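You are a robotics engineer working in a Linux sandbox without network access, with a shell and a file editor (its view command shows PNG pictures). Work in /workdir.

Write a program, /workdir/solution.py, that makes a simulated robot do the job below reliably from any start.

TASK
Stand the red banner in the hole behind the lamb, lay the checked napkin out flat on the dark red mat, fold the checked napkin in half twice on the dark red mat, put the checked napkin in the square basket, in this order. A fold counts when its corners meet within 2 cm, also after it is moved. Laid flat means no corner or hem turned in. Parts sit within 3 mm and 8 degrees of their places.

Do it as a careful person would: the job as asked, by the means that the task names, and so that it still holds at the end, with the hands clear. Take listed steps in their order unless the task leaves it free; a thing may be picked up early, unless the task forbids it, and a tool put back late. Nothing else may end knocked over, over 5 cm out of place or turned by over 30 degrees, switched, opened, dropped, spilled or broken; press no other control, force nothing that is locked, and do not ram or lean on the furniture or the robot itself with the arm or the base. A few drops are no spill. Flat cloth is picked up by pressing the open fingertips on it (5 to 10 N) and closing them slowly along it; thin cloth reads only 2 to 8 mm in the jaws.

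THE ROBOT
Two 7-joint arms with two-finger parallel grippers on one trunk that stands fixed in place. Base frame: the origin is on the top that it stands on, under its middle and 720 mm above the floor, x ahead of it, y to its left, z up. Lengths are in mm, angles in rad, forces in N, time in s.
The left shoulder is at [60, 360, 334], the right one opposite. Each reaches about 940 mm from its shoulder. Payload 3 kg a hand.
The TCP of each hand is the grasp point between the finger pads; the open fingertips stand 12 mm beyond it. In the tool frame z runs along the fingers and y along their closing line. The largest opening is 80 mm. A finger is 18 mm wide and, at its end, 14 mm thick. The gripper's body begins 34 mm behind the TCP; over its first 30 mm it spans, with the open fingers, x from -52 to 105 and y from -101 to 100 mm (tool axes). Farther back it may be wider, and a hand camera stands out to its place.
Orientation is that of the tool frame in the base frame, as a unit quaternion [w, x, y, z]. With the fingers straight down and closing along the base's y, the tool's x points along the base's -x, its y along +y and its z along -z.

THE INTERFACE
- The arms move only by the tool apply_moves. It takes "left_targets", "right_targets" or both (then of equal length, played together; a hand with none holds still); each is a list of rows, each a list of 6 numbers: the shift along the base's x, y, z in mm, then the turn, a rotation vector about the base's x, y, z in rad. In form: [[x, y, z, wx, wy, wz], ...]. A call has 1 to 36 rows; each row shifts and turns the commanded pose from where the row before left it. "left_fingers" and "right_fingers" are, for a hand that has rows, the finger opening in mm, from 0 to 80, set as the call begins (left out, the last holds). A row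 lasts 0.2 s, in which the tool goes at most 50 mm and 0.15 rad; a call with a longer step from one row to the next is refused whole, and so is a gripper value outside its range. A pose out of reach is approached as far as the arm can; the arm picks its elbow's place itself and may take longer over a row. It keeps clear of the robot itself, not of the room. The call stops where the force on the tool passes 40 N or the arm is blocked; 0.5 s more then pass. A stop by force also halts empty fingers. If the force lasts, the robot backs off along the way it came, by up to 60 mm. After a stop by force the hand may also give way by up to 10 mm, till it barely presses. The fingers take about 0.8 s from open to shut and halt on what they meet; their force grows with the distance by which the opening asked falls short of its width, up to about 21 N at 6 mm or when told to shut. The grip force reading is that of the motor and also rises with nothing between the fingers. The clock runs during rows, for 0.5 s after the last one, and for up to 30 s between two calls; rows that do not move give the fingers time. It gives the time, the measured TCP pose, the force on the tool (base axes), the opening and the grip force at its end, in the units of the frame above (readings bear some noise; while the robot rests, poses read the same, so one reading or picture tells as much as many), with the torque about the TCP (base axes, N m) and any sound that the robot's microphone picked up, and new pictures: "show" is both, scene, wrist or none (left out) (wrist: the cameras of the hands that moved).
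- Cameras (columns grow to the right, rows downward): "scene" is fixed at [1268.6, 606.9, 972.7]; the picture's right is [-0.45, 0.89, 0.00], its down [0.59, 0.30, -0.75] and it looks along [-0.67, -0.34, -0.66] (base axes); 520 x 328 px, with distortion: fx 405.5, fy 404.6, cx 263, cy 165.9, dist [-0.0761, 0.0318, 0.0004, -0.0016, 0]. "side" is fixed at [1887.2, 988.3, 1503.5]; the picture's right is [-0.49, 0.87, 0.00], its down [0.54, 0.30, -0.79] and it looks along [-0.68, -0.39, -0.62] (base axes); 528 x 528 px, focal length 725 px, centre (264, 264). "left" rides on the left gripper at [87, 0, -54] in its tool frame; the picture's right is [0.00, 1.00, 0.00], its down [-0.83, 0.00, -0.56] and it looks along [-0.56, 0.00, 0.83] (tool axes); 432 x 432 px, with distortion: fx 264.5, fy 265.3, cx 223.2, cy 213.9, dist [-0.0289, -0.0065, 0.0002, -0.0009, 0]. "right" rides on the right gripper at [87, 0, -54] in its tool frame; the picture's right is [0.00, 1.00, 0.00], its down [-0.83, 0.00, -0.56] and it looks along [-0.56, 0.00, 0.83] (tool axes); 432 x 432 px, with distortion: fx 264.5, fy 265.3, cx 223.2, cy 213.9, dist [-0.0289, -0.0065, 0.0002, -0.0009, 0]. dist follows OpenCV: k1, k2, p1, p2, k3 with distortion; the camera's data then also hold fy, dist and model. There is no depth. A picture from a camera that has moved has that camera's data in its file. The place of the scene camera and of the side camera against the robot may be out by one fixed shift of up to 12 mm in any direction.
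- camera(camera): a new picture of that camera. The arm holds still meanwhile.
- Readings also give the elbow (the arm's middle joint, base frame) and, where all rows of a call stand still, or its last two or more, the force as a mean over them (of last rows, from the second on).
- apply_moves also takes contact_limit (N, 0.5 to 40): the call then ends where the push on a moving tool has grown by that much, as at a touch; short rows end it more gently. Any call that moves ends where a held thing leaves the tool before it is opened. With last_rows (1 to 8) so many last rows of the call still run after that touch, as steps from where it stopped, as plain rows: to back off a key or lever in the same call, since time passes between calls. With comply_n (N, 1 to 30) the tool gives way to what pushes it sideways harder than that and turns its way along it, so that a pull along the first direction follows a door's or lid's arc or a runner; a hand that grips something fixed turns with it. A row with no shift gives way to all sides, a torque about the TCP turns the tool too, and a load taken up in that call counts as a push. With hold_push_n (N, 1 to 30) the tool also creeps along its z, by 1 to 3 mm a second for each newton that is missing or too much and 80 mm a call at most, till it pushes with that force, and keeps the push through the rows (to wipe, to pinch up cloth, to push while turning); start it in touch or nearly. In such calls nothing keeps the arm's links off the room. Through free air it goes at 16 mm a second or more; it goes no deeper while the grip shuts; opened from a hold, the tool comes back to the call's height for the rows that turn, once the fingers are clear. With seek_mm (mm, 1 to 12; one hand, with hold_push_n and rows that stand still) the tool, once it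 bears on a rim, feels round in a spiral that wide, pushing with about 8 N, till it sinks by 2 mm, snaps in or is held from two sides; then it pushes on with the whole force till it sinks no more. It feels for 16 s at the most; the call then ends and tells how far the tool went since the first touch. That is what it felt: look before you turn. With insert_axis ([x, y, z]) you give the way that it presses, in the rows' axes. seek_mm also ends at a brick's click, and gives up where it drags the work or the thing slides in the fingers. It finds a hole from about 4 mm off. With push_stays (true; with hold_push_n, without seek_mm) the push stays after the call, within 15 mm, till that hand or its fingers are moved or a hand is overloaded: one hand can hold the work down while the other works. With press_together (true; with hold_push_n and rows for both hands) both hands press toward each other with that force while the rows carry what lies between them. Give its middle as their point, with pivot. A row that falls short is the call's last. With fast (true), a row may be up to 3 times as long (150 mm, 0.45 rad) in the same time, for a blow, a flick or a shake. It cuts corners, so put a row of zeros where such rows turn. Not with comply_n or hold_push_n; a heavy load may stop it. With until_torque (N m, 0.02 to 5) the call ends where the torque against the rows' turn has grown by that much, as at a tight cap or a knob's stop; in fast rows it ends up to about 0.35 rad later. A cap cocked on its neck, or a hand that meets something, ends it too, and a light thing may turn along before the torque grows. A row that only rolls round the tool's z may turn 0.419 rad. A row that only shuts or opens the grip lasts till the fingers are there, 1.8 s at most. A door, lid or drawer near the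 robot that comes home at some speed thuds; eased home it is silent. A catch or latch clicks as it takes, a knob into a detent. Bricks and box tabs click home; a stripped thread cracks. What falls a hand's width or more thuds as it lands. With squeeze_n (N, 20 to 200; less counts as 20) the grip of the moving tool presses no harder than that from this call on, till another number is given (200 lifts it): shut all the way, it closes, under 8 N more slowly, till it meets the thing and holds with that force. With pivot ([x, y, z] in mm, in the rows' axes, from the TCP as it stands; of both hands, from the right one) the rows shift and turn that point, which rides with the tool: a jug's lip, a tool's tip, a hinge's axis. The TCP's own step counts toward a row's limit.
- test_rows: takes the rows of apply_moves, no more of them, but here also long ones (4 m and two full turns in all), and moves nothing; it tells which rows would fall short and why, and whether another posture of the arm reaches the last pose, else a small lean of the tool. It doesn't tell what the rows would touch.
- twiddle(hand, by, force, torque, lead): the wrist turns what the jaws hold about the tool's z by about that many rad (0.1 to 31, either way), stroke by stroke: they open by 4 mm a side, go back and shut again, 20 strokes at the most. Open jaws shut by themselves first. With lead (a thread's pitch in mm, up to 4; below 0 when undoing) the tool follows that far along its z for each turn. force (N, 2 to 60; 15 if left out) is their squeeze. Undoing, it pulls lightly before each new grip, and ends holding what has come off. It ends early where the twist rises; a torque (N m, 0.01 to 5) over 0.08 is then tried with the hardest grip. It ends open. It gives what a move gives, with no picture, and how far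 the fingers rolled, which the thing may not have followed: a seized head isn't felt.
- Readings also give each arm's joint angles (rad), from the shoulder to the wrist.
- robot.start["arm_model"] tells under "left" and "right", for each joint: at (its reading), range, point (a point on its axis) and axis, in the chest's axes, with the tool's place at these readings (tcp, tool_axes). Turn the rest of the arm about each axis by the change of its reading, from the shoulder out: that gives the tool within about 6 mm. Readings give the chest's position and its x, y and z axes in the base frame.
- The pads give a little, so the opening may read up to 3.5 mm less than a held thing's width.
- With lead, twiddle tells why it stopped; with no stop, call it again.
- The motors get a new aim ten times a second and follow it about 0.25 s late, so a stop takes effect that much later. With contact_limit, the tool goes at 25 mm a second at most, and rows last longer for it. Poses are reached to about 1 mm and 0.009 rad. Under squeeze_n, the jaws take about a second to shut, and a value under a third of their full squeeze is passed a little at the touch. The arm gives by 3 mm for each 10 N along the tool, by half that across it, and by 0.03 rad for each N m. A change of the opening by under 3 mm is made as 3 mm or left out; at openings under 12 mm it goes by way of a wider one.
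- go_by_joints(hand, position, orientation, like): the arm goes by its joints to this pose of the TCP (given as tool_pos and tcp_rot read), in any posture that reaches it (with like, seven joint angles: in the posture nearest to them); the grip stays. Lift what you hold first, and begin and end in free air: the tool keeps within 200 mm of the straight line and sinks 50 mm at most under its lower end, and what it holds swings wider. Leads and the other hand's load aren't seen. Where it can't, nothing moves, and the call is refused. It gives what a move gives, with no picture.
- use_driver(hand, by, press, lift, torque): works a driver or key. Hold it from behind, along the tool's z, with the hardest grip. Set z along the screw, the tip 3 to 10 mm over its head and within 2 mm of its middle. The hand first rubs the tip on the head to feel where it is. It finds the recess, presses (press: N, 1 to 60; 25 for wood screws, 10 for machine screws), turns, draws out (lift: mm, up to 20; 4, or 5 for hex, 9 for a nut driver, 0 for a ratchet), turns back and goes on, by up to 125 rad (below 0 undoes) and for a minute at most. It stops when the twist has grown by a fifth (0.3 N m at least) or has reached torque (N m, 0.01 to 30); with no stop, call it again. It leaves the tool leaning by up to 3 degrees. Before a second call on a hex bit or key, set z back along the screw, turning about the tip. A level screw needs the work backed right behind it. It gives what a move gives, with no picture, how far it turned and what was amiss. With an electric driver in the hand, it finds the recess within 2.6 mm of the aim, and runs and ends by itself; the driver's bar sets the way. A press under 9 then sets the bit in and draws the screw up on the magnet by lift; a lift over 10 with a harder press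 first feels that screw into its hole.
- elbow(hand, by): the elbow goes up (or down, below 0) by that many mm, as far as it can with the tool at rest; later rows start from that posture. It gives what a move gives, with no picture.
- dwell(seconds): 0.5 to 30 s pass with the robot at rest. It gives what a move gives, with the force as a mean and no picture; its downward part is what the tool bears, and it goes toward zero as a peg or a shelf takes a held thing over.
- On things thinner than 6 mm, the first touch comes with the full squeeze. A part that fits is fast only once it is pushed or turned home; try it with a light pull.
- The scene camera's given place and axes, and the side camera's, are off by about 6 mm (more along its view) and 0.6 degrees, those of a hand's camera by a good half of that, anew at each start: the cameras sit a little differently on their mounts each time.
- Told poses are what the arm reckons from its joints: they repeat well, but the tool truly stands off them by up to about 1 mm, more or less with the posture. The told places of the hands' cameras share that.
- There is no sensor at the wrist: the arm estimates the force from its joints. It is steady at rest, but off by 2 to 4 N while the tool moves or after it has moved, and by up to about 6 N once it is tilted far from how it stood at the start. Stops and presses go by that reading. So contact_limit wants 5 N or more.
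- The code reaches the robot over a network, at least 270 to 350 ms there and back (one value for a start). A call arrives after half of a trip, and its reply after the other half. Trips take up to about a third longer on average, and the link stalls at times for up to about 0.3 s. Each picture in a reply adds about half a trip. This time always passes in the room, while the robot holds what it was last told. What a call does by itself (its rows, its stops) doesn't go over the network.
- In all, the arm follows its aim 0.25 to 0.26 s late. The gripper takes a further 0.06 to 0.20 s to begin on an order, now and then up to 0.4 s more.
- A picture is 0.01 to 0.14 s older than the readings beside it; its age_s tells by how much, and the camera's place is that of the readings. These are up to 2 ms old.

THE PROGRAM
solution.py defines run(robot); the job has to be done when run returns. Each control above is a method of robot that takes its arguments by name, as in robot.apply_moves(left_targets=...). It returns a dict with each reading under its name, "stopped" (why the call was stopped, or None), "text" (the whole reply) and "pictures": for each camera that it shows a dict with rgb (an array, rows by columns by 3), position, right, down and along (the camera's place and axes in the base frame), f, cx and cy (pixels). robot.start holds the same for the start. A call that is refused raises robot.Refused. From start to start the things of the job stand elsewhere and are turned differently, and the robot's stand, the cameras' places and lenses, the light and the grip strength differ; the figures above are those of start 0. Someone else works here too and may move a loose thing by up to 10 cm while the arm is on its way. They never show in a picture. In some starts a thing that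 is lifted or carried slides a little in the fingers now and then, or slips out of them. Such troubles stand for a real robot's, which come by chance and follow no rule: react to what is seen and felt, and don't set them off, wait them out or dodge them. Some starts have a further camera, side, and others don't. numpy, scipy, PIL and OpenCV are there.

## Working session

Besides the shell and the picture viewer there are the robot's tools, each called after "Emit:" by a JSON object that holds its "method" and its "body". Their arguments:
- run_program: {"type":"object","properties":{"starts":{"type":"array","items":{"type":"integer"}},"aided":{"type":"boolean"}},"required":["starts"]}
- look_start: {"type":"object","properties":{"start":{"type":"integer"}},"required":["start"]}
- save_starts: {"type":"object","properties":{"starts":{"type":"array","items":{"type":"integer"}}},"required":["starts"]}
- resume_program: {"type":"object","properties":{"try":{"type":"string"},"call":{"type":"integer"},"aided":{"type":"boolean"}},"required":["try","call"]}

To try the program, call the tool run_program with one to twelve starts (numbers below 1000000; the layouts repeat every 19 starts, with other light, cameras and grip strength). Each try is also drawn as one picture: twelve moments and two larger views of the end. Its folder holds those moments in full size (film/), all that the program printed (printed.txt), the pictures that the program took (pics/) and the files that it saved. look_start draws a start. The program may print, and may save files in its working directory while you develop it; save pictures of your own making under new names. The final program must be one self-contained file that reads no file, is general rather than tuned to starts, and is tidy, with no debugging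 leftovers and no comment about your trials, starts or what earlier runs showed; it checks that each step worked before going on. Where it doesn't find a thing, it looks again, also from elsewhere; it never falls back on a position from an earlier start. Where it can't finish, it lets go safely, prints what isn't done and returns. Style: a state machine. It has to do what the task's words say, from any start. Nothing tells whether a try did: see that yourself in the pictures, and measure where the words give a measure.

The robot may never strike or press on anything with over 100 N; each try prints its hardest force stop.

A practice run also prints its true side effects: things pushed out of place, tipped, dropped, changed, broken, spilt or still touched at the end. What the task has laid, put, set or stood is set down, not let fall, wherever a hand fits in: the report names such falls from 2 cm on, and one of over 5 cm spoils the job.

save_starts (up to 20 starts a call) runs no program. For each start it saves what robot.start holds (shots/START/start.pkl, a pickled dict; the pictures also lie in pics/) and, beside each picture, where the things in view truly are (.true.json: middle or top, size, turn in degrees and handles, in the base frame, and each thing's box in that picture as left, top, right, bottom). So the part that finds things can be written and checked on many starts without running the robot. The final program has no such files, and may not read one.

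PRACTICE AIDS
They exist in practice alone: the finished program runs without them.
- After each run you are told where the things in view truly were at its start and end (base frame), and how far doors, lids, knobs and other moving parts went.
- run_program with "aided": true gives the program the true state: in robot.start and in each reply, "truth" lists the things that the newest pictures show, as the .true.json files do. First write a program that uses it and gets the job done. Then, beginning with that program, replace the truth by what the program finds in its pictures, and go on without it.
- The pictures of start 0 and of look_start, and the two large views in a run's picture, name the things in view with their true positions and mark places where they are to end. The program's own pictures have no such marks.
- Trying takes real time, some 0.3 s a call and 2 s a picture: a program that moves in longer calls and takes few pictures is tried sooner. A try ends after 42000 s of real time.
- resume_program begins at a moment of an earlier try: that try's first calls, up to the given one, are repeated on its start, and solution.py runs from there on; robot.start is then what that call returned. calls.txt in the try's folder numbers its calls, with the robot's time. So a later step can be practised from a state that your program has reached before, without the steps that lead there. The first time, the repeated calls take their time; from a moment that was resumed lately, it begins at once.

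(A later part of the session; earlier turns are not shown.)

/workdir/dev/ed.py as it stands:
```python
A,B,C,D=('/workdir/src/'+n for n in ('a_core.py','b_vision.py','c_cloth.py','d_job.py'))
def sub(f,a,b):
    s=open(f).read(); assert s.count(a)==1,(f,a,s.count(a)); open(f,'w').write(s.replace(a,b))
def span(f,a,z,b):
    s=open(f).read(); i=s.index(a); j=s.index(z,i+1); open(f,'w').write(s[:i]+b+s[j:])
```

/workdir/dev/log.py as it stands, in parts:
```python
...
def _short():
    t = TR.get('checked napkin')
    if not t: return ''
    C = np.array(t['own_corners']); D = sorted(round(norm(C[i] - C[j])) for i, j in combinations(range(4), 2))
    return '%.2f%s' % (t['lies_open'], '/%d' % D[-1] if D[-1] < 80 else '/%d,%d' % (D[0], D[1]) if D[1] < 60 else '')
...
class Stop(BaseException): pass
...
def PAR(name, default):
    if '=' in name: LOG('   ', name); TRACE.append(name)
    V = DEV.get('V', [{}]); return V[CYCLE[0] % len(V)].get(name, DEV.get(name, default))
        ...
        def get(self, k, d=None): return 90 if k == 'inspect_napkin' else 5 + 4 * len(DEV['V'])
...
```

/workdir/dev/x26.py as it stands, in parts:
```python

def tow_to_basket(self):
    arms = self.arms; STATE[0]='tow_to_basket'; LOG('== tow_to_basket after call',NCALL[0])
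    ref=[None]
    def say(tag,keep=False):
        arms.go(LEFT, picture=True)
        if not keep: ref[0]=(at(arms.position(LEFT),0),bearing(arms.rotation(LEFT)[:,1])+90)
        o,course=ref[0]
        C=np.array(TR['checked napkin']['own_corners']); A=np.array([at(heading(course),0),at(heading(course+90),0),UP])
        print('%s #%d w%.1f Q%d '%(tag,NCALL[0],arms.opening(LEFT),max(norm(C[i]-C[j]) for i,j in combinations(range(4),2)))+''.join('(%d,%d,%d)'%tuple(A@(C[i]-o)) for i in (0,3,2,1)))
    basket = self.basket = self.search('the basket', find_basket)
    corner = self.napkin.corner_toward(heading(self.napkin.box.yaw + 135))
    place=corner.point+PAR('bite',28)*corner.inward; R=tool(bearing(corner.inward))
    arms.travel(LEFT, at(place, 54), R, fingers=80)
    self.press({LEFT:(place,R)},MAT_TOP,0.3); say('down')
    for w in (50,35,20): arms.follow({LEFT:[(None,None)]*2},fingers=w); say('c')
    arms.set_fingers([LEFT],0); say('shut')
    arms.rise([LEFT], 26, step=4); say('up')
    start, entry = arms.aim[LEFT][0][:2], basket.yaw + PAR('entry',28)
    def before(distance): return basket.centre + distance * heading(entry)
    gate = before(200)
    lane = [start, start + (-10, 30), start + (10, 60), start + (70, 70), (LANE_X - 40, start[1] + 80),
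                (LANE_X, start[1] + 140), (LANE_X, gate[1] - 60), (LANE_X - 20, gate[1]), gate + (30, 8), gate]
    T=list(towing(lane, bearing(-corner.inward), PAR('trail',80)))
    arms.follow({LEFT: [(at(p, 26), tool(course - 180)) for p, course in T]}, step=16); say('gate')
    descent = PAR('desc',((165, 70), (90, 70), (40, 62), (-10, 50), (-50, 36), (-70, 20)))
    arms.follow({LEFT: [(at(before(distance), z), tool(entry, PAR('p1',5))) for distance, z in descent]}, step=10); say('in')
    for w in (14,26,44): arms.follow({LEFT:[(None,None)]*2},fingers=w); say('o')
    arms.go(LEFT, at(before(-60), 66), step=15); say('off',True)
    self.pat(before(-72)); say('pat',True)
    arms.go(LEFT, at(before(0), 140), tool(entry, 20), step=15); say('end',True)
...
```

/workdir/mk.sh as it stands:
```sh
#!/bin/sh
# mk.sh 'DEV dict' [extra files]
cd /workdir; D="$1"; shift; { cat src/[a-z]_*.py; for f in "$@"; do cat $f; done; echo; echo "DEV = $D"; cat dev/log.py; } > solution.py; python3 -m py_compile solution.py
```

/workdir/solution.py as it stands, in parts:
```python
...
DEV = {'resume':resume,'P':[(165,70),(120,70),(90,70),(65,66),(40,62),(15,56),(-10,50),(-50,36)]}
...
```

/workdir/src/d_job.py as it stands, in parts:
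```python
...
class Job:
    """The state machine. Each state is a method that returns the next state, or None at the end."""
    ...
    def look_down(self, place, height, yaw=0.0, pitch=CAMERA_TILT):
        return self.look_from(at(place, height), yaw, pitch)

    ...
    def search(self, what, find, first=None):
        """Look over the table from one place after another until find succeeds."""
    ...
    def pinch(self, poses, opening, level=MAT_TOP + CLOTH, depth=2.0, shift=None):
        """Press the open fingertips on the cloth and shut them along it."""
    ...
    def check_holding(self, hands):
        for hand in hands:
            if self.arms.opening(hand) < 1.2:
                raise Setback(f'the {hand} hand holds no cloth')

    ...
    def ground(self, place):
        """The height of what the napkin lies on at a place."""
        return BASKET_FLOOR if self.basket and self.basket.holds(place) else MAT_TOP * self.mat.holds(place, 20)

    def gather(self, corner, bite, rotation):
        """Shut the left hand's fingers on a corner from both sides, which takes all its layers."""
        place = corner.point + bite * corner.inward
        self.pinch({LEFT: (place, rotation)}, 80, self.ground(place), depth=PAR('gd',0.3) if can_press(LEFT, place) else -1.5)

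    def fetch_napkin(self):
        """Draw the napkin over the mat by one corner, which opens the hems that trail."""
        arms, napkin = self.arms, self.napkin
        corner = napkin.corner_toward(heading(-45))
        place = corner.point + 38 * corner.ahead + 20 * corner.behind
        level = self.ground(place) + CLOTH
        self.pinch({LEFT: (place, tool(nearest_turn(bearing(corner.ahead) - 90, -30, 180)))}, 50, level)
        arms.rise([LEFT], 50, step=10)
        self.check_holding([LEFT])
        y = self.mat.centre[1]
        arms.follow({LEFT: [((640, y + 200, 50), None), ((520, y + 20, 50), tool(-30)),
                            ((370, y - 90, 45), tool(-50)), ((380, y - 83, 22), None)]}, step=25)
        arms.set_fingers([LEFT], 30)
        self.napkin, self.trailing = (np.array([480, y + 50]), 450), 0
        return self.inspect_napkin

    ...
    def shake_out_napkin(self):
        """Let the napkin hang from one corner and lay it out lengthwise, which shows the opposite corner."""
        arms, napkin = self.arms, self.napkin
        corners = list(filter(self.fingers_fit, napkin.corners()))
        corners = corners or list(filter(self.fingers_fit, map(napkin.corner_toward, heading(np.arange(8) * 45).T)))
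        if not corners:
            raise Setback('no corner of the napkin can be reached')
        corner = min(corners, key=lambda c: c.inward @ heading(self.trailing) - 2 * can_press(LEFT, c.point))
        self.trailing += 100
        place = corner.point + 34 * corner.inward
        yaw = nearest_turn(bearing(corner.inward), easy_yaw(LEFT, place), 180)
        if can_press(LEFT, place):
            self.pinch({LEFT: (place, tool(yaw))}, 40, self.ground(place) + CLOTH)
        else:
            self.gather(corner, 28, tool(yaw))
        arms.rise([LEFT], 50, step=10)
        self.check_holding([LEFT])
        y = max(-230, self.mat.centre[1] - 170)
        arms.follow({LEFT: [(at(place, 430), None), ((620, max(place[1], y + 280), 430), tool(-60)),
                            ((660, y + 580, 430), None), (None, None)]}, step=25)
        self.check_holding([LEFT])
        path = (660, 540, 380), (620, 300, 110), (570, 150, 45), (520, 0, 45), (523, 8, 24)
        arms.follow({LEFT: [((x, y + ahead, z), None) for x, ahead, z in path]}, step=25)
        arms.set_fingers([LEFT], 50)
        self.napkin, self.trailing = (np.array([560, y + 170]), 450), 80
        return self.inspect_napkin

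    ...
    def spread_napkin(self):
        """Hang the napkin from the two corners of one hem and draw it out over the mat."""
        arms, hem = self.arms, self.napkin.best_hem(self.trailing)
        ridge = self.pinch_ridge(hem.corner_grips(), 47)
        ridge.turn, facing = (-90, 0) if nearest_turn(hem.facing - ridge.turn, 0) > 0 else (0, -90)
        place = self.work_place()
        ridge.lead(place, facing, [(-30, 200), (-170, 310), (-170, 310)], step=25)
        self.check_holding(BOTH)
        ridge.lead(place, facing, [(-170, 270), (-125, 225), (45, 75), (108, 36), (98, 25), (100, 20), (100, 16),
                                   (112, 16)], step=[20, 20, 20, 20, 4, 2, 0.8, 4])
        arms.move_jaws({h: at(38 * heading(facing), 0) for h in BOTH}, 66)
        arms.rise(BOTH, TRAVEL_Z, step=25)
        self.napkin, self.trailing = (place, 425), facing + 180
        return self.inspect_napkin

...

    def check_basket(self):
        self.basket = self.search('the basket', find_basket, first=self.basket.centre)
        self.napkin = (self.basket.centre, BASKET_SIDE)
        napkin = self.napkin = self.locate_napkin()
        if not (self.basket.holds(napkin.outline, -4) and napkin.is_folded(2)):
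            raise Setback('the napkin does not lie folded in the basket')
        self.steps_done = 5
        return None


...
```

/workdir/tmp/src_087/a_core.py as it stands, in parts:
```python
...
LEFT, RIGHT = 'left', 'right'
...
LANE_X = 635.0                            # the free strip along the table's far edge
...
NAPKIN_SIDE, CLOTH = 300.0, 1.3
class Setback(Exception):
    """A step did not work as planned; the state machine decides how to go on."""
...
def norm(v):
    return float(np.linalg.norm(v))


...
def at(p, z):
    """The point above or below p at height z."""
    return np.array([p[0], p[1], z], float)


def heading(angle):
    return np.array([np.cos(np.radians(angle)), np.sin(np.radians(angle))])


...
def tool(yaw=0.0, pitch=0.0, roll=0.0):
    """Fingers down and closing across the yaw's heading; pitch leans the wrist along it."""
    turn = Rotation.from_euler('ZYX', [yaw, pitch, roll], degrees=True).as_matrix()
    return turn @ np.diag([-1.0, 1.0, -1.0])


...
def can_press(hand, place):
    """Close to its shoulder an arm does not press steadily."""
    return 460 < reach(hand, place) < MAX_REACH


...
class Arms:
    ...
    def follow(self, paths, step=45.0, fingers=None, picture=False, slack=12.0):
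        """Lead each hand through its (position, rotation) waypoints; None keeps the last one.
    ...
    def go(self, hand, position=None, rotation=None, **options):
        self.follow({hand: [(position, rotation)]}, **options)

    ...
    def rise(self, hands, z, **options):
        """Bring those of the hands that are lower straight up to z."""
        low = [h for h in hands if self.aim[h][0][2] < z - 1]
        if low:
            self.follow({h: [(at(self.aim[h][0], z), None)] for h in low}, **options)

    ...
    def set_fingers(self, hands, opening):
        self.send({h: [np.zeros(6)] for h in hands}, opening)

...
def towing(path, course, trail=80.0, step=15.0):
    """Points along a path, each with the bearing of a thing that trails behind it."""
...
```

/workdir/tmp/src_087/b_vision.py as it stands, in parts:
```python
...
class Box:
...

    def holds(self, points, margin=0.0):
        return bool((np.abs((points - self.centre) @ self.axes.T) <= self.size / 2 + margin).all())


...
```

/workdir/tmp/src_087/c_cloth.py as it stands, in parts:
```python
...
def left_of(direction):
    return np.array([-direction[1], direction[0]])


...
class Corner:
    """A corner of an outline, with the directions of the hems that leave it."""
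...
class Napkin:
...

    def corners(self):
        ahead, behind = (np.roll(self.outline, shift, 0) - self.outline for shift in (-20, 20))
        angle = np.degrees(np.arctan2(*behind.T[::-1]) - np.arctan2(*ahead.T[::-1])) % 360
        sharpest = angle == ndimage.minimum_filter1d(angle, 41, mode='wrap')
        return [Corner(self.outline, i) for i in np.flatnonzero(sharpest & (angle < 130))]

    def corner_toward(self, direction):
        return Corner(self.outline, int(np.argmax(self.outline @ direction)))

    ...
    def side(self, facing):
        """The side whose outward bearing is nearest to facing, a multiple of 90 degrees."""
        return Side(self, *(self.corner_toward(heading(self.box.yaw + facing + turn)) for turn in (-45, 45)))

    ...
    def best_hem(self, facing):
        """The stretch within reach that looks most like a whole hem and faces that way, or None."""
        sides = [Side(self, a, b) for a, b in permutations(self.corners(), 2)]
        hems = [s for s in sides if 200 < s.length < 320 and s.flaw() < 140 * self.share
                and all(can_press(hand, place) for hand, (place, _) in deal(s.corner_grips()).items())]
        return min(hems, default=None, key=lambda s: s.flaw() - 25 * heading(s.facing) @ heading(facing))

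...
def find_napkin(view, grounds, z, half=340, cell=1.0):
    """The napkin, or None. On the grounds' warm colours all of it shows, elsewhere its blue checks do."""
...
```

View /workdir/tmp/m.png

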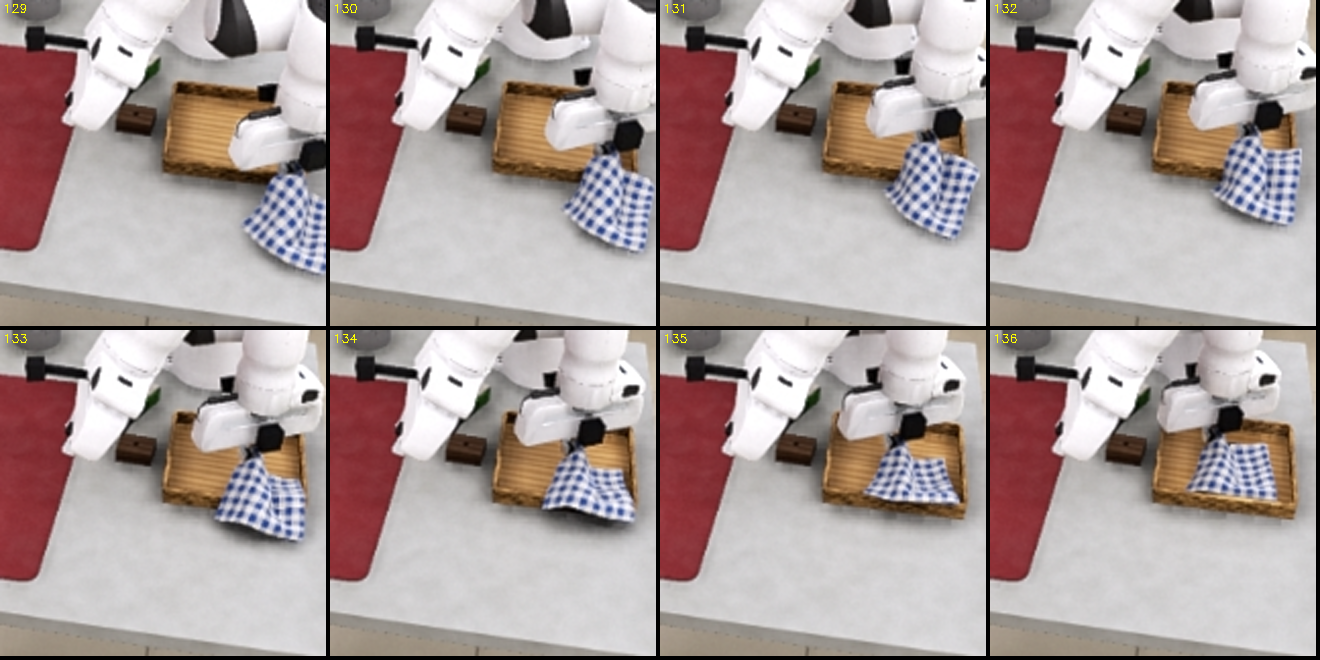

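```bash
cd /workdir; cat > dev/e21.py <<'E'
from ed import *
sub(B,'''    def holds(self, points, margin=0.0):''','''    def nearest(self, point, margin):
        half = self.size / 2 + margin
        return self.centre + np.clip((point - self.centre) @ self.axes.T, -half, half) @ self.axes

    def holds(self, points, margin=0.0):''')
span(C,"    def corners(self):","    def corner_toward",'''    def peaks(self, span):
        """The indices at which the outline juts out sharply, taken over that span to either side."""
        ahead, behind = (np.roll(self.outline, shift, 0) - self.outline for shift in (-span, span))
        angle = np.degrees(np.arctan2(*behind.T[::-1]) - np.arctan2(*ahead.T[::-1])) % 360
        sharpest = angle == ndimage.minimum_filter1d(angle, 2 * span + 1, mode='wrap')
        return np.flatnonzero(sharpest & (angle < 130))

    def corners(self):
        return [Corner(self.outline, index) for index in self.peaks(20)]

    def tips(self, course):
        """The tips of the layers that show at the corner which points along course."""
        front = self.outline[np.argmax(self.outline @ heading(course))]
        return np.array([front] + [p for p in self.outline[self.peaks(5)]
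                                   if norm(p - front) < 36 and (front - p) @ heading(course) < 16])

    def nose(self, course, width):
        """The middle of the line across that corner where it has grown to this width."""
        axes = np.array([heading(course), heading(course + 90)])
        ahead, aside = (self.outline[np.argsort(-self.outline @ axes[0])] @ axes.T).T
        left, right = np.maximum.accumulate(aside), np.minimum.accumulate(aside)
        index = np.argmax(left - right > width) - 1
        return (ahead[index], (left[index] + right[index]) / 2) @ axes

''')
span(D,"    def gather(self, corner","    def fetch_napkin",'''    def gather(self, place, rotation, opening=80):
        """Shut the left hand's fingers on a corner from both sides, which takes all its layers."""
        self.pinch({LEFT: (place, rotation)}, opening, self.ground(place), depth=PAR('gd',0.7) if can_press(LEFT, place) else -0.3)

''')
sub(D,"self.gather(corner, 28, tool(yaw))","self.gather(corner.point + 26 * corner.inward, tool(yaw))")
span(D,"    def tow_to_basket","    def check_basket",'''    def look_at_corner(self, place, course):
        """A close outline of the folded napkin round a corner that points along course."""
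        view = self.look_down(place, 150, course + 180, 20)
        napkin = find_napkin(view, [self.mat, self.basket], self.ground(place) + 2 * CLOTH, 120, 0.5)
        if napkin is None:
            raise Setback("the napkin's corners are not where they were")
        return napkin

    def tow_to_basket(self):
        """Take the four corners together, tow the napkin round the banner's block and draw it in over the rim."""
        arms = self.arms
        basket = self.basket = self.search('the basket', find_basket)
        course = self.napkin.box.yaw + 135
        napkin = self.look_at_corner(self.napkin.corner_toward(heading(course)).point, course)
        start = napkin.nose(course, PAR('nose',72)) + 9 * heading(course)
        self.gather(start, tool(course + 180))
        arms.rise([LEFT], 26, step=4, picture=True)
        self.check_holding([LEFT])
        goal, entry = basket.centre + (-60, -30) @ basket.axes, basket.yaw + 21

        def before(distance):
            return goal + distance * heading(entry)

        gate = before(262)
        lane = [start, start + (-10, 30), start + (10, 60), start + (70, 70), (LANE_X - 40, start[1] + 80),
                (LANE_X, start[1] + 140), (LANE_X, gate[1] - 60), (LANE_X - 20, gate[1]), gate + (30, 8), gate]
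        arms.follow({LEFT: [(at(p, 26), tool(course + 180)) for p, course in towing(lane, course)]}, step=16)
        self.check_holding([LEFT])
        descent = (228, 70), (155, 70), (108, 62), (60, 50), (20, 36), (0, 20)
        arms.follow({LEFT: [(at(before(distance), z), tool(entry, 5)) for distance, z in descent]}, step=10)
        arms.set_fingers([LEFT], 44)
        arms.go(LEFT, at(before(10), 66), step=15)
        self.tidy_corners(before(-16), basket.yaw + 210)
        return self.check_basket

    def tidy_corners(self, place, course):
        """Pat the four corners down and nip them together until they lie on one another."""
        arms, out, rotation = self.arms, heading(course), tool(course + 180, 5)
        level = self.ground(place)
        for turn in range(2):
            if turn:
                grip = place - 6 * out
                if self.basket and self.basket.holds(grip):
                    grip = self.basket.nearest(grip, (-43, -54))
                self.gather(grip, rotation, 44)
                arms.set_fingers([LEFT], 30)
                arms.rise([LEFT], 66, step=15)
                self.look_at_corner(place, course); PAR('t=' + _short(), 0)
            arms.follow({LEFT: [(at(place - 45 * out, 66), rotation)] * 3}, fingers=14)
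            pats = (45, 25), (45, 17), (45, 45), (28, 45), (28, 25), (28, 17), (28, 36), (20, 36), (10, 17), (10, 17), (10, 60)
            arms.follow({LEFT: [(at(place - behind * out, level + z), None) for behind, z in pats]},
                        step=[4 if z < 20 else 12 for _, z in pats])
            tips = self.look_at_corner(place, course).tips(course)
            aside = (tips - tips[0]) @ left_of(out)
            PAR('p%d=' % np.ptp(aside) + _short(), 0)
            place = tips[0] + left_of(out) * (aside.max() + aside.min()) / 2

''')
sub(D,"""(45, 75), (108, 36), (98, 25), (100, 20), (100, 16),
                                   (112, 16)], step=[20, 20, 20, 20, 4, 2, 0.8, 4])""","""(45, 75), *LAND[PAR('land','A')]], step=[20, 20, 20, 20, 4, 2, 0.8, 4])""")
E
cd dev; PYTHONPATH=. python3 e21.py; cd ..; cat > dev/x30.py <<'E'

LAND={'A':[(108,36),(98,25),(100,20),(100,16),(112,16)],'B':[(118,42),(104,26),(96,19),(96,16),(120,16)],
      'C':[(128,58),(102,26),(95,19),(95,16),(108,16)],'E':[(116,36),(104,25),(99,19),(99,16),(99,16)]}
_insp=Job.inspect_napkin
def inspect_napkin(self):
    nxt=_insp(self); n=self.visits['spread_napkin']; seq=DEV.get('seq','')
    if n<len(seq):
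        DEV['land']=seq[n]
        if n and self.napkin.best_hem(0): self.trailing=0; return self.spread_napkin
    return nxt
Job.inspect_napkin=inspect_napkin
E
./mk.sh "{'first':178,'R':[{'ir':22,'on':4,'seq':'BCE'},{'ir':22,'on':6,'seq':'CEB'},{'ir':28,'on':5,'seq':'EBC'}],'stop':{'shake_out_napkin':1,'open_napkin':1,'tow_to_basket':2}}" dev/x30.py
```

```text
(no output)
```

Emit:
{"method": "run_program", "body": {"starts": [178,179,180,181,182,183,184,185,186,187,188,189], "aided": true}}

```text
start 178: the program ran to its end; ended at 261 s after 85 calls; force stops 0; side effects: none; picture: runs/095_start178/film.png
truly, at the start (base frame, mm): plaster lamb middle [273.0, 198.0, 40.0], turned 173.0 degrees; easter banner middle [403.0, 216.0, 73.0], turned -95.0 degrees; checked napkin middle [599.0, 322.0, 11.0], its own corners [[504.0, 440.0, 1.0], [507.0, 224.0, 1.0], [690.0, 192.0, 1.0], [683.0, 427.0, 1.0]], 48% lying open; dark red mat top [402.0, -154.0, 4.0], turned -90.0 degrees; square basket top [361.0, 413.0, 5.0], turned -90.0 degrees; square basket middle [361.0, 413.0, 15.0], turned -90.0 degrees; banner block middle [405.0, 243.0, 12.0], turned -95.0 degrees; dark red mat middle [402.0, -154.0, 2.0], turned -90.0 degrees; white egg middle [546.0, 742.0, 71.0], turned 0.0 degrees; dye bowl middle [290.0, 750.0, 80.0], turned 0.0 degrees
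truly, at the end (base frame, mm): plaster lamb middle [274.0, 198.0, 40.0], turned 174.0 degrees; easter banner middle [339.0, 176.0, 71.0], turned -39.0 degrees; checked napkin middle [500.0, -40.0, 6.0], its own corners [[635.0, 111.0, 5.0], [367.0, 117.0, 6.0], [352.0, -183.0, 5.0], [633.0, -177.0, 5.0]], 93% lying open; dark red mat top [402.0, -154.0, 4.0], turned -90.0 degrees; square basket top [361.0, 413.0, 5.0], turned -90.0 degrees; small t-shirt middle [369.0, -584.0, 52.0], its own corners (two of the hem, then the upper outer ends) [[479.0, -559.0, 55.0], [476.0, -634.0, 49.0], [397.0, -651.0, 51.0], [400.0, -521.0, 52.0]], the middle of its top edge [480.0, -582.0, 51.0], 29% lying open; folded t-shirt middle [376.0, -582.0, 31.0], turned -89.0 degrees; folded t-shirt middle [387.0, -589.0, 10.0], turned -91.0 degrees; dark red mat middle [402.0, -154.0, 2.0], turned -90.0 degrees; banner block middle [406.0, 243.0, 12.0], turned -96.0 degrees
{ir:22,on:4,seq:BCE} find plan [0.48] fetc [0.74] spre [1.00] spre [1.00] spre [0.93] t=261 real 404

start 179: the program ran to its end; ended at 265 s after 85 calls; force stops 1, the hardest at 54 N; side effects: none; picture: runs/095_start179/film.png
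truly, at the start (base frame, mm): plaster lamb middle [288.0, 199.0, 40.0], turned 172.0 degrees; easter banner middle [464.0, 207.0, 73.0], turned -57.0 degrees; checked napkin middle [599.0, 322.0, 11.0], its own corners [[504.0, 440.0, 1.0], [507.0, 224.0, 1.0], [690.0, 192.0, 1.0], [683.0, 427.0, 1.0]], 48% lying open; dark red mat top [413.0, -155.0, 4.0], turned -89.0 degrees; square basket top [361.0, 413.0, 5.0], turned -90.0 degrees; white egg middle [546.0, 742.0, 71.0], turned 0.0 degrees; dark red mat middle [413.0, -155.0, 2.0], turned -89.0 degrees; square basket middle [361.0, 413.0, 15.0], turned -90.0 degrees; white egg middle [494.0, 794.0, 71.0], turned 0.0 degrees; dye bowl middle [290.0, 750.0, 80.0], turned 0.0 degrees; banner block middle [449.0, 230.0, 12.0], turned -57.0 degrees; boiled egg tray middle [520.0, 820.0, 50.0], turned 90.0 degrees; white egg middle [546.0, 846.0, 71.0], turned 0.0 degrees
truly, at the end (base frame, mm): plaster lamb middle [288.0, 199.0, 40.0], turned 172.0 degrees; easter banner middle [356.0, 179.0, 71.0], turned -31.0 degrees; checked napkin middle [535.0, -46.0, 7.0], its own corners [[673.0, 109.0, 5.0], [402.0, 107.0, 5.0], [390.0, -193.0, 5.0], [669.0, -185.0, 5.0]], 91% lying open; dark red mat top [413.0, -155.0, 4.0], turned -89.0 degrees; square basket top [361.0, 413.0, 5.0], turned -90.0 degrees; small t-shirt middle [369.0, -584.0, 52.0], its own corners (two of the hem, then the upper outer ends) [[479.0, -559.0, 55.0], [476.0, -634.0, 49.0], [397.0, -651.0, 51.0], [400.0, -521.0, 52.0]], the middle of its top edge [480.0, -582.0, 51.0], 29% lying open; folded t-shirt middle [376.0, -582.0, 31.0], turned -89.0 degrees; folded t-shirt middle [387.0, -589.0, 10.0], turned -91.0 degrees; dark red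 mat middle [413.0, -155.0, 2.0], turned -89.0 degrees; banner block middle [448.0, 229.0, 12.0], turned -56.0 degrees
spread_napkin: stopped in row 2 (right hand): the force on the tool passed its limit at 54 N (the readings are from after the stop)
{ir:22,on:6,seq:CEB} find plan [0.48] fetc [0.73] spre [0.98] spre [0.92] spre [0.91] t=264 real 399

start 180: the program ran to its end; ended at 258 s after 85 calls; force stops 0; side effects: none; picture: runs/095_start180/film.png
truly, at the start (base frame, mm): plaster lamb middle [278.0, 445.0, 40.0], turned 171.0 degrees; easter banner middle [438.0, 410.0, 73.0], turned -93.0 degrees; checked napkin middle [599.0, 522.0, 11.0], its own corners [[504.0, 640.0, 1.0], [507.0, 424.0, 1.0], [690.0, 392.0, 1.0], [683.0, 627.0, 1.0]], 48% lying open; dark red mat top [394.0, 48.0, 4.0], turned -92.0 degrees; square basket top [361.0, 613.0, 5.0], turned -90.0 degrees; banner block middle [439.0, 437.0, 12.0], turned -93.0 degrees; square basket middle [361.0, 613.0, 15.0], turned -90.0 degrees; dark red mat middle [394.0, 48.0, 2.0], turned -92.0 degrees
truly, at the end (base frame, mm): plaster lamb middle [278.0, 445.0, 40.0], turned 171.0 degrees; easter banner middle [348.0, 446.0, 71.0], turned 18.0 degrees; checked napkin middle [511.0, -39.0, 7.0], its own corners [[631.0, 124.0, 5.0], [372.0, 110.0, 5.0], [381.0, -187.0, 17.0], [623.0, -153.0, 5.0]], 87% lying open; dark red mat top [394.0, 48.0, 4.0], turned -92.0 degrees; square basket top [361.0, 613.0, 5.0], turned -90.0 degrees; small t-shirt middle [369.0, -384.0, 52.0], its own corners (two of the hem, then the upper outer ends) [[479.0, -359.0, 55.0], [476.0, -434.0, 49.0], [397.0, -451.0, 51.0], [400.0, -321.0, 52.0]], the middle of its top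 edge [480.0, -382.0, 51.0], 29% lying open; folded t-shirt middle [376.0, -382.0, 31.0], turned -89.0 degrees; folded t-shirt middle [387.0, -389.0, 10.0], turned -91.0 degrees; dark red mat middle [394.0, 48.0, 2.0], turned -92.0 degrees
{ir:28,on:5,seq:EBC} find plan [0.48] fetc [0.71] spre [0.99] spre [0.99] spre [0.87] t=258 real 401

start 181: the program ran to its end; ended at 255 s after 86 calls; force stops 0; side effects: none; picture: runs/095_start181/film.png
truly, at the start (base frame, mm): plaster lamb middle [241.0, 214.0, 40.0], turned 162.0 degrees; easter banner middle [447.0, 212.0, 73.0], turned -98.0 degrees; checked napkin middle [599.0, 322.0, 11.0], its own corners [[504.0, 440.0, 1.0], [507.0, 224.0, 1.0], [690.0, 192.0, 1.0], [683.0, 427.0, 1.0]], 48% lying open; dark red mat top [405.0, -152.0, 4.0], turned -91.0 degrees; square basket top [361.0, 413.0, 5.0], turned -90.0 degrees; square basket middle [361.0, 413.0, 15.0], turned -90.0 degrees; dye bowl middle [290.0, 750.0, 80.0], turned 0.0 degrees; white egg middle [546.0, 742.0, 71.0], turned 0.0 degrees; white egg middle [494.0, 794.0, 71.0], turned 0.0 degrees; banner block middle [451.0, 239.0, 12.0], turned -98.0 degrees; dark red mat middle [405.0, -152.0, 2.0], turned -91.0 degrees; boiled egg tray middle [520.0, 820.0, 50.0], turned 90.0 degrees
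truly, at the end (base frame, mm): plaster lamb middle [242.0, 215.0, 40.0], turned 162.0 degrees; easter banner middle [304.0, 182.0, 71.0], turned -44.0 degrees; checked napkin middle [509.0, -35.0, 8.0], its own corners [[648.0, 110.0, 5.0], [399.0, 126.0, 19.0], [353.0, -167.0, 5.0], [581.0, -175.0, 5.0]], 84% lying open; dark red mat top [405.0, -152.0, 4.0], turned -91.0 degrees; square basket top [361.0, 413.0, 5.0], turned -90.0 degrees; small t-shirt middle [369.0, -584.0, 52.0], its own corners (two of the hem, then the upper outer ends) [[479.0, -559.0, 55.0], [476.0, -634.0, 49.0], [397.0, -651.0, 51.0], [400.0, -521.0, 52.0]], the middle of its top edge [480.0, -582.0, 51.0], 29% lying open; folded t-shirt middle [376.0, -582.0, 31.0], turned -89.0 degrees; folded t-shirt middle [387.0, -589.0, 10.0], turned -91.0 degrees; dark red mat middle [405.0, -152.0, 2.0], turned -91.0 degrees; banner block middle [449.0, 238.0, 12.0], turned -97.0 degrees
{ir:22,on:4,seq:BCE} find plan [0.48] fetc [0.77] spre [1.00] spre [0.90] spre [0.84] t=255 real 401

start 182: the program ran to its end; ended at 438 s after 144 calls; force stops 1, the hardest at 40 N; side effects: none; picture: runs/095_start182/film.png
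truly, at the start (base frame, mm): plaster lamb middle [214.0, 226.0, 40.0], turned 154.0 degrees; easter banner middle [355.0, 222.0, 73.0], turned -94.0 degrees; checked napkin middle [599.0, 322.0, 11.0], its own corners [[504.0, 440.0, 1.0], [507.0, 224.0, 1.0], [690.0, 192.0, 1.0], [683.0, 427.0, 1.0]], 48% lying open; dark red mat top [414.0, -150.0, 4.0], turned -90.0 degrees; square basket top [361.0, 413.0, 5.0], turned -90.0 degrees; square basket middle [361.0, 413.0, 15.0], turned -90.0 degrees; white egg middle [546.0, 742.0, 71.0], turned 0.0 degrees; banner block middle [357.0, 249.0, 12.0], turned -94.0 degrees; white egg middle [494.0, 794.0, 71.0], turned 0.0 degrees; dye bowl middle [290.0, 750.0, 80.0], turned 0.0 degrees; dark red mat middle [414.0, -150.0, 2.0], turned -90.0 degrees; boiled egg tray middle [520.0, 820.0, 50.0], turned 90.0 degrees; white egg middle [546.0, 846.0, 71.0], turned 0.0 degrees
truly, at the end (base frame, mm): plaster lamb middle [215.0, 225.0, 40.0], turned 154.0 degrees; easter banner middle [275.0, 187.0, 71.0], turned -44.0 degrees; checked napkin middle [370.0, 398.0, 14.0], its own corners [[277.0, 392.0, 6.0], [274.0, 372.0, 8.0], [268.0, 369.0, 6.0], [287.0, 358.0, 6.0]], 24% lying open; dark red mat top [414.0, -150.0, 4.0], turned -90.0 degrees; square basket top [360.0, 411.0, 5.0], turned -90.0 degrees; square basket middle [360.0, 411.0, 15.0], turned -90.0 degrees; banner block middle [355.0, 249.0, 12.0], turned -94.0 degrees; small t-shirt middle [369.0, -584.0, 52.0], its own corners (two of the hem, then the upper outer ends) [[479.0, -559.0, 55.0], [476.0, -634.0, 49.0], [397.0, -651.0, 51.0], [400.0, -521.0, 52.0]], the middle of its top edge [480.0, -582.0, 51.0], 29% lying open; folded t-shirt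 middle [376.0, -582.0, 31.0], turned -89.0 degrees; folded t-shirt middle [387.0, -589.0, 10.0], turned -91.0 degrees; white egg middle [546.0, 742.0, 71.0], turned 0.0 degrees; dye bowl middle [290.0, 750.0, 80.0], turned 0.0 degrees; white egg middle [494.0, 794.0, 71.0], turned 0.0 degrees; dark red mat middle [414.0, -150.0, 2.0], turned -90.0 degrees
tow_to_basket: the left hand fell short of its aim
{ir:22,on:6,seq:CEB} find plan [0.48] fetc [0.73] spre [1.00] spre [0.99] spre [1.00] fold [0.52/3,9] fold [0.26/23] tow_ [0.24/35] t=438 real 697

start 183: the program ran to its end; ended at 245 s after 85 calls; force stops 0; side effects: none; picture: runs/095_start183/film.png
truly, at the start (base frame, mm): plaster lamb middle [257.0, 237.0, 40.0], turned 166.0 degrees; easter banner middle [459.0, 201.0, 73.0], turned -88.0 degrees; checked napkin middle [599.0, 322.0, 11.0], its own corners [[504.0, 440.0, 1.0], [507.0, 224.0, 1.0], [690.0, 192.0, 1.0], [683.0, 427.0, 1.0]], 48% lying open; dark red mat top [417.0, -155.0, 4.0], turned -90.0 degrees; square basket top [361.0, 413.0, 5.0], turned -90.0 degrees; dark red mat middle [417.0, -155.0, 2.0], turned -90.0 degrees; banner block middle [457.0, 228.0, 12.0], turned -87.0 degrees; square basket middle [361.0, 413.0, 15.0], turned -90.0 degrees; white egg middle [546.0, 742.0, 71.0], turned 0.0 degrees
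truly, at the end (base frame, mm): plaster lamb middle [256.0, 238.0, 40.0], turned 167.0 degrees; easter banner middle [324.0, 214.0, 71.0], turned -31.0 degrees; checked napkin middle [518.0, -64.0, 7.0], its own corners [[658.0, 101.0, 5.0], [366.0, 69.0, 5.0], [401.0, -230.0, 6.0], [606.0, -186.0, 5.0]], 84% lying open; dark red mat top [417.0, -155.0, 4.0], turned -90.0 degrees; square basket top [361.0, 413.0, 5.0], turned -90.0 degrees; small t-shirt middle [369.0, -584.0, 52.0], its own corners (two of the hem, then the upper outer ends) [[479.0, -559.0, 55.0], [476.0, -634.0, 49.0], [397.0, -651.0, 51.0], [400.0, -521.0, 52.0]], the middle of its top edge [480.0, -582.0, 51.0], 29% lying open; folded t-shirt middle [376.0, -582.0, 31.0], turned -89.0 degrees; folded t-shirt middle [387.0, -589.0, 10.0], turned -91.0 degrees; dark red mat middle [417.0, -155.0, 2.0], turned -90.0 degrees; banner block middle [457.0, 228.0, 12.0], turned -87.0 degrees
{ir:28,on:5,seq:EBC} find plan [0.48] fetc [0.74] spre [1.00] spre [0.96] spre [0.84] t=245 real 384

start 184: the program ran to its end; ended at 381 s after 126 calls; force stops 1, the hardest at 40 N; side effects: none; picture: runs/095_start184/film.png
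truly, at the start (base frame, mm): plaster lamb middle [285.0, 226.0, 40.0], turned -171.0 degrees; easter banner middle [445.0, 206.0, 73.0], turned -69.0 degrees; checked napkin middle [599.0, 322.0, 11.0], its own corners [[504.0, 440.0, 1.0], [507.0, 224.0, 1.0], [690.0, 192.0, 1.0], [683.0, 427.0, 1.0]], 48% lying open; dark red mat top [447.0, -157.0, 4.0], turned -90.0 degrees; square basket top [361.0, 413.0, 5.0], turned -90.0 degrees; square basket middle [361.0, 413.0, 15.0], turned -90.0 degrees; white egg middle [546.0, 742.0, 71.0], turned 0.0 degrees; dye bowl middle [290.0, 750.0, 80.0], turned 0.0 degrees; dark red mat middle [447.0, -157.0, 2.0], turned -90.0 degrees; white egg middle [494.0, 794.0, 71.0], turned 0.0 degrees; boiled egg tray middle [520.0, 820.0, 50.0], turned 90.0 degrees; white egg middle [546.0, 846.0, 71.0], turned 0.0 degrees
truly, at the end (base frame, mm): plaster lamb middle [285.0, 226.0, 40.0], turned -171.0 degrees; easter banner middle [355.0, 223.0, 71.0], turned -21.0 degrees; checked napkin middle [527.0, -55.0, 9.0], its own corners [[459.0, 24.0, 5.0], [457.0, 12.0, 8.0], [454.0, 11.0, 6.0], [456.0, 17.0, 5.0]], 26% lying open; dark red mat top [447.0, -157.0, 4.0], turned -90.0 degrees; square basket top [361.0, 413.0, 5.0], turned -90.0 degrees; dark red mat middle [447.0, -157.0, 2.0], turned -90.0 degrees; small t-shirt middle [369.0, -584.0, 52.0], its own corners (two of the hem, then the upper outer ends) [[479.0, -559.0, 55.0], [476.0, -634.0, 49.0], [397.0, -651.0, 51.0], [400.0, -521.0, 52.0]], the middle of its top edge [480.0, -582.0, 51.0], 29% lying open; folded t-shirt middle [376.0, -582.0, 31.0], turned -89.0 degrees; folded t-shirt middle [387.0, -589.0, 10.0], turned -91.0 degrees; banner block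 middle [435.0, 231.0, 12.0], turned -69.0 degrees
tow_to_basket: stopped in row 10 (left hand): the force on the tool passed its limit at 40 N (the readings are from after the stop)
{ir:22,on:4,seq:BCE} find plan [0.48] fetc [0.74] spre [1.00] spre [0.96] spre [1.00] fold [0.51/4,9] fold [0.27/18] tow_ [0.26/14] t=381 real 552

start 185: the program ran to its end; ended at 251 s after 84 calls; force stops 0; side effects: none; picture: runs/095_start185/film.png
truly, at the start (base frame, mm): plaster lamb middle [251.0, 217.0, 40.0], turned -159.0 degrees; easter banner middle [406.0, 202.0, 73.0], turned -100.0 degrees; checked napkin middle [599.0, 322.0, 11.0], its own corners [[504.0, 440.0, 1.0], [507.0, 224.0, 1.0], [690.0, 192.0, 1.0], [683.0, 427.0, 1.0]], 48% lying open; dark red mat top [420.0, -154.0, 4.0], turned -91.0 degrees; square basket top [361.0, 413.0, 5.0], turned -90.0 degrees; square basket middle [361.0, 413.0, 15.0], turned -90.0 degrees; dark red mat middle [420.0, -154.0, 2.0], turned -91.0 degrees; banner block middle [411.0, 229.0, 12.0], turned -100.0 degrees; white egg middle [546.0, 742.0, 71.0], turned 0.0 degrees; dye bowl middle [290.0, 750.0, 80.0], turned 0.0 degrees
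truly, at the end (base frame, mm): plaster lamb middle [251.0, 217.0, 40.0], turned -159.0 degrees; easter banner middle [315.0, 217.0, 71.0], turned -36.0 degrees; checked napkin middle [517.0, -46.0, 6.0], its own corners [[664.0, 105.0, 5.0], [385.0, 110.0, 16.0], [367.0, -188.0, 5.0], [661.0, -195.0, 5.0]], 99% lying open; dark red mat top [420.0, -154.0, 4.0], turned -91.0 degrees; square basket top [361.0, 413.0, 5.0], turned -90.0 degrees; small t-shirt middle [369.0, -584.0, 52.0], its own corners (two of the hem, then the upper outer ends) [[479.0, -559.0, 55.0], [476.0, -634.0, 49.0], [397.0, -651.0, 51.0], [400.0, -521.0, 52.0]], the middle of its top edge [480.0, -582.0, 51.0], 29% lying open; folded t-shirt middle [376.0, -582.0, 31.0], turned -89.0 degrees; folded t-shirt middle [387.0, -589.0, 10.0], turned -91.0 degrees; dark red mat middle [420.0, -154.0, 2.0], turned -91.0 degrees; banner block middle [409.0, 229.0, 12.0], turned -99.0 degrees
{ir:22,on:6,seq:CEB} find plan [0.48] fetc [0.76] spre [0.98] spre [1.00] spre [0.99] t=250 real 377

start 186: the program ran to its end; ended at 255 s after 84 calls; force stops 0; side effects: none; picture: runs/095_start186/film.png
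truly, at the start (base frame, mm): plaster lamb middle [286.0, 211.0, 40.0], turned -159.0 degrees; easter banner middle [460.0, 209.0, 73.0], turned -105.0 degrees; checked napkin middle [599.0, 322.0, 11.0], its own corners [[504.0, 440.0, 1.0], [507.0, 224.0, 1.0], [690.0, 192.0, 1.0], [683.0, 427.0, 1.0]], 48% lying open; dark red mat top [432.0, -155.0, 4.0], turned -90.0 degrees; square basket top [361.0, 413.0, 5.0], turned -90.0 degrees; square basket middle [361.0, 413.0, 15.0], turned -90.0 degrees; white egg middle [546.0, 742.0, 71.0], turned 0.0 degrees; dye bowl middle [290.0, 750.0, 80.0], turned 0.0 degrees; white egg middle [494.0, 794.0, 71.0], turned 0.0 degrees; banner block middle [467.0, 235.0, 12.0], turned -105.0 degrees; dark red mat middle [432.0, -155.0, 2.0], turned -90.0 degrees; boiled egg tray middle [520.0, 820.0, 50.0], turned 90.0 degrees; white egg middle [546.0, 846.0, 71.0], turned 0.0 degrees
truly, at the end (base frame, mm): plaster lamb middle [286.0, 211.0, 40.0], turned -159.0 degrees; easter banner middle [351.0, 215.0, 71.0], turned -26.0 degrees; checked napkin middle [508.0, -49.0, 6.0], its own corners [[657.0, 109.0, 5.0], [362.0, 99.0, 8.0], [367.0, -202.0, 5.0], [654.0, -185.0, 5.0]], 96% lying open; dark red mat top [432.0, -155.0, 4.0], turned -90.0 degrees; square basket top [361.0, 413.0, 5.0], turned -90.0 degrees; small t-shirt middle [369.0, -584.0, 52.0], its own corners (two of the hem, then the upper outer ends) [[479.0, -559.0, 55.0], [476.0, -634.0, 49.0], [397.0, -651.0, 51.0], [400.0, -521.0, 52.0]], the middle of its top edge [480.0, -582.0, 51.0], 29% lying open; folded t-shirt middle [376.0, -582.0, 31.0], turned -89.0 degrees; folded t-shirt middle [387.0, -589.0, 10.0], turned -91.0 degrees; dark red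 mat middle [432.0, -155.0, 2.0], turned -90.0 degrees; banner block middle [467.0, 235.0, 12.0], turned -105.0 degrees
{ir:28,on:5,seq:EBC} find plan [0.48] fetc [0.77] spre [0.97] spre [1.00] spre [0.96] t=255 real 387

start 187: the program ran to its end; ended at 259 s after 88 calls; force stops 0; side effects: none; picture: runs/095_start187/film.png
truly, at the start (base frame, mm): plaster lamb middle [229.0, 228.0, 40.0], turned -163.0 degrees; easter banner middle [341.0, 224.0, 73.0], turned -95.0 degrees; checked napkin middle [599.0, 322.0, 11.0], its own corners [[504.0, 440.0, 1.0], [507.0, 224.0, 1.0], [690.0, 192.0, 1.0], [683.0, 427.0, 1.0]], 48% lying open; dark red mat top [404.0, -149.0, 4.0], turned -91.0 degrees; square basket top [361.0, 413.0, 5.0], turned -90.0 degrees; square basket middle [361.0, 413.0, 15.0], turned -90.0 degrees; white egg middle [546.0, 742.0, 71.0], turned 0.0 degrees; banner block middle [343.0, 251.0, 12.0], turned -95.0 degrees; white egg middle [494.0, 794.0, 71.0], turned 0.0 degrees; dye bowl middle [290.0, 750.0, 80.0], turned 0.0 degrees; dark red mat middle [404.0, -149.0, 2.0], turned -91.0 degrees; boiled egg tray middle [520.0, 820.0, 50.0], turned 90.0 degrees; white egg middle [546.0, 846.0, 71.0], turned 0.0 degrees
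truly, at the end (base frame, mm): plaster lamb middle [229.0, 228.0, 40.0], turned -163.0 degrees; easter banner middle [294.0, 226.0, 71.0], turned -34.0 degrees; checked napkin middle [509.0, -49.0, 7.0], its own corners [[654.0, 106.0, 5.0], [365.0, 96.0, 5.0], [377.0, -206.0, 5.0], [603.0, -177.0, 5.0]], 86% lying open; dark red mat top [404.0, -149.0, 4.0], turned -91.0 degrees; square basket top [361.0, 413.0, 5.0], turned -90.0 degrees; small t-shirt middle [369.0, -584.0, 52.0], its own corners (two of the hem, then the upper outer ends) [[479.0, -559.0, 55.0], [476.0, -634.0, 49.0], [397.0, -651.0, 51.0], [400.0, -521.0, 52.0]], the middle of its top edge [480.0, -582.0, 51.0], 29% lying open; folded t-shirt middle [376.0, -582.0, 31.0], turned -89.0 degrees; folded t-shirt middle [387.0, -589.0, 10.0], turned -91.0 degrees; dark red mat middle [404.0, -149.0, 2.0], turned -91.0 degrees
{ir:22,on:4,seq:BCE} find plan [0.48] fetc [0.77] spre [0.97] spre [0.92] spre [0.86] t=259 real 388

start 188: the program ran to its end; ended at 432 s after 141 calls; force stops 0; side effects: none; picture: runs/095_start188/film.png
truly, at the start (base frame, mm): plaster lamb middle [267.0, 217.0, 40.0], turned -179.0 degrees; easter banner middle [392.0, 206.0, 73.0], turned -73.0 degrees; checked napkin middle [599.0, 322.0, 11.0], its own corners [[504.0, 440.0, 1.0], [507.0, 224.0, 1.0], [690.0, 192.0, 1.0], [683.0, 427.0, 1.0]], 48% lying open; dark red mat top [424.0, -152.0, 4.0], turned -92.0 degrees; square basket top [361.0, 413.0, 5.0], turned -90.0 degrees; square basket middle [361.0, 413.0, 15.0], turned -90.0 degrees; white egg middle [546.0, 742.0, 71.0], turned 0.0 degrees; banner block middle [383.0, 232.0, 12.0], turned -73.0 degrees; dye bowl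 middle [290.0, 750.0, 80.0], turned 0.0 degrees; white egg middle [494.0, 794.0, 71.0], turned 0.0 degrees; dark red mat middle [424.0, -152.0, 2.0], turned -92.0 degrees; boiled egg tray middle [520.0, 820.0, 50.0], turned 90.0 degrees
truly, at the end (base frame, mm): plaster lamb middle [267.0, 217.0, 40.0], turned -179.0 degrees; easter banner middle [336.0, 204.0, 71.0], turned -29.0 degrees; checked napkin middle [370.0, 367.0, 14.0], its own corners [[285.0, 313.0, 6.0], [281.0, 318.0, 13.0], [288.0, 311.0, 9.0], [289.0, 311.0, 6.0]], 25% lying open; dark red mat top [424.0, -152.0, 4.0], turned -92.0 degrees; square basket top [355.0, 368.0, 5.0], turned -86.0 degrees; square basket middle [355.0, 368.0, 15.0], turned -86.0 degrees; banner block middle [383.0, 226.0, 12.0], turned -77.0 degrees; small t-shirt middle [369.0, -584.0, 52.0], its own corners (two of the hem, then the upper outer ends) [[479.0, -559.0, 55.0], [476.0, -634.0, 49.0], [397.0, -651.0, 51.0], [400.0, -521.0, 52.0]], the middle of its top edge [480.0, -582.0, 51.0], 29% lying open; folded t-shirt middle [376.0, -582.0, 31.0], turned -89.0 degrees; folded t-shirt middle [387.0, -589.0, 10.0], turned -91.0 degrees; white egg middle [546.0, 742.0, 71.0], turned 0.0 degrees; dye bowl middle [290.0, 750.0, 80.0], turned 0.0 degrees; dark red mat middle [424.0, -152.0, 2.0], turned -92.0 degrees
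tow_to_basket: the left hand fell short of its aim
{ir:22,on:6,seq:CEB} find plan [0.48] fetc [0.79] spre [0.96] spre [0.99] spre [1.00] fold [0.53/5,9] fold [0.27/15] tow_ [0.25/13] t=432 real 679

start 189: the program ran to its end; ended at 267 s after 85 calls; force stops 0; side effects: none; picture: runs/095_start189/film.png
truly, at the start (base frame, mm): plaster lamb middle [271.0, 226.0, 40.0], turned 153.0 degrees; easter banner middle [408.0, 218.0, 73.0], turned -81.0 degrees; checked napkin middle [599.0, 322.0, 11.0], its own corners [[504.0, 440.0, 1.0], [507.0, 224.0, 1.0], [690.0, 192.0, 1.0], [683.0, 427.0, 1.0]], 48% lying open; dark red mat top [406.0, -148.0, 4.0], turned -91.0 degrees; square basket top [361.0, 413.0, 5.0], turned -90.0 degrees; square basket middle [361.0, 413.0, 15.0], turned -90.0 degrees; banner block middle [404.0, 245.0, 12.0], turned -81.0 degrees; dye bowl middle [290.0, 750.0, 80.0], turned 0.0 degrees; white egg middle [546.0, 742.0, 71.0], turned 0.0 degrees; white egg middle [494.0, 794.0, 71.0], turned 0.0 degrees; boiled egg tray middle [520.0, 820.0, 50.0], turned 90.0 degrees; dark red mat middle [406.0, -148.0, 2.0], turned -91.0 degrees
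truly, at the end (base frame, mm): plaster lamb middle [271.0, 226.0, 40.0], turned 153.0 degrees; easter banner middle [334.0, 192.0, 71.0], turned -30.0 degrees; checked napkin middle [514.0, -40.0, 7.0], its own corners [[632.0, 120.0, 5.0], [383.0, 115.0, 6.0], [369.0, -187.0, 5.0], [666.0, -175.0, 6.0]], 93% lying open; dark red mat top [406.0, -148.0, 4.0], turned -91.0 degrees; square basket top [361.0, 413.0, 5.0], turned -90.0 degrees; small t-shirt middle [369.0, -584.0, 52.0], its own corners (two of the hem, then the upper outer ends) [[479.0, -559.0, 55.0], [476.0, -634.0, 49.0], [397.0, -651.0, 51.0], [400.0, -521.0, 52.0]], the middle of its top edge [480.0, -582.0, 51.0], 29% lying open; folded t-shirt middle [376.0, -582.0, 31.0], turned -89.0 degrees; folded t-shirt middle [387.0, -589.0, 10.0], turned -91.0 degrees; dark red mat middle [406.0, -148.0, 2.0], turned -91.0 degrees; banner block middle [404.0, 244.0, 12.0], turned -81.0 degrees
{ir:28,on:5,seq:EBC} find plan [0.48] fetc [0.76] spre [0.99] spre [1.00] spre [0.93] t=266 real 404
```

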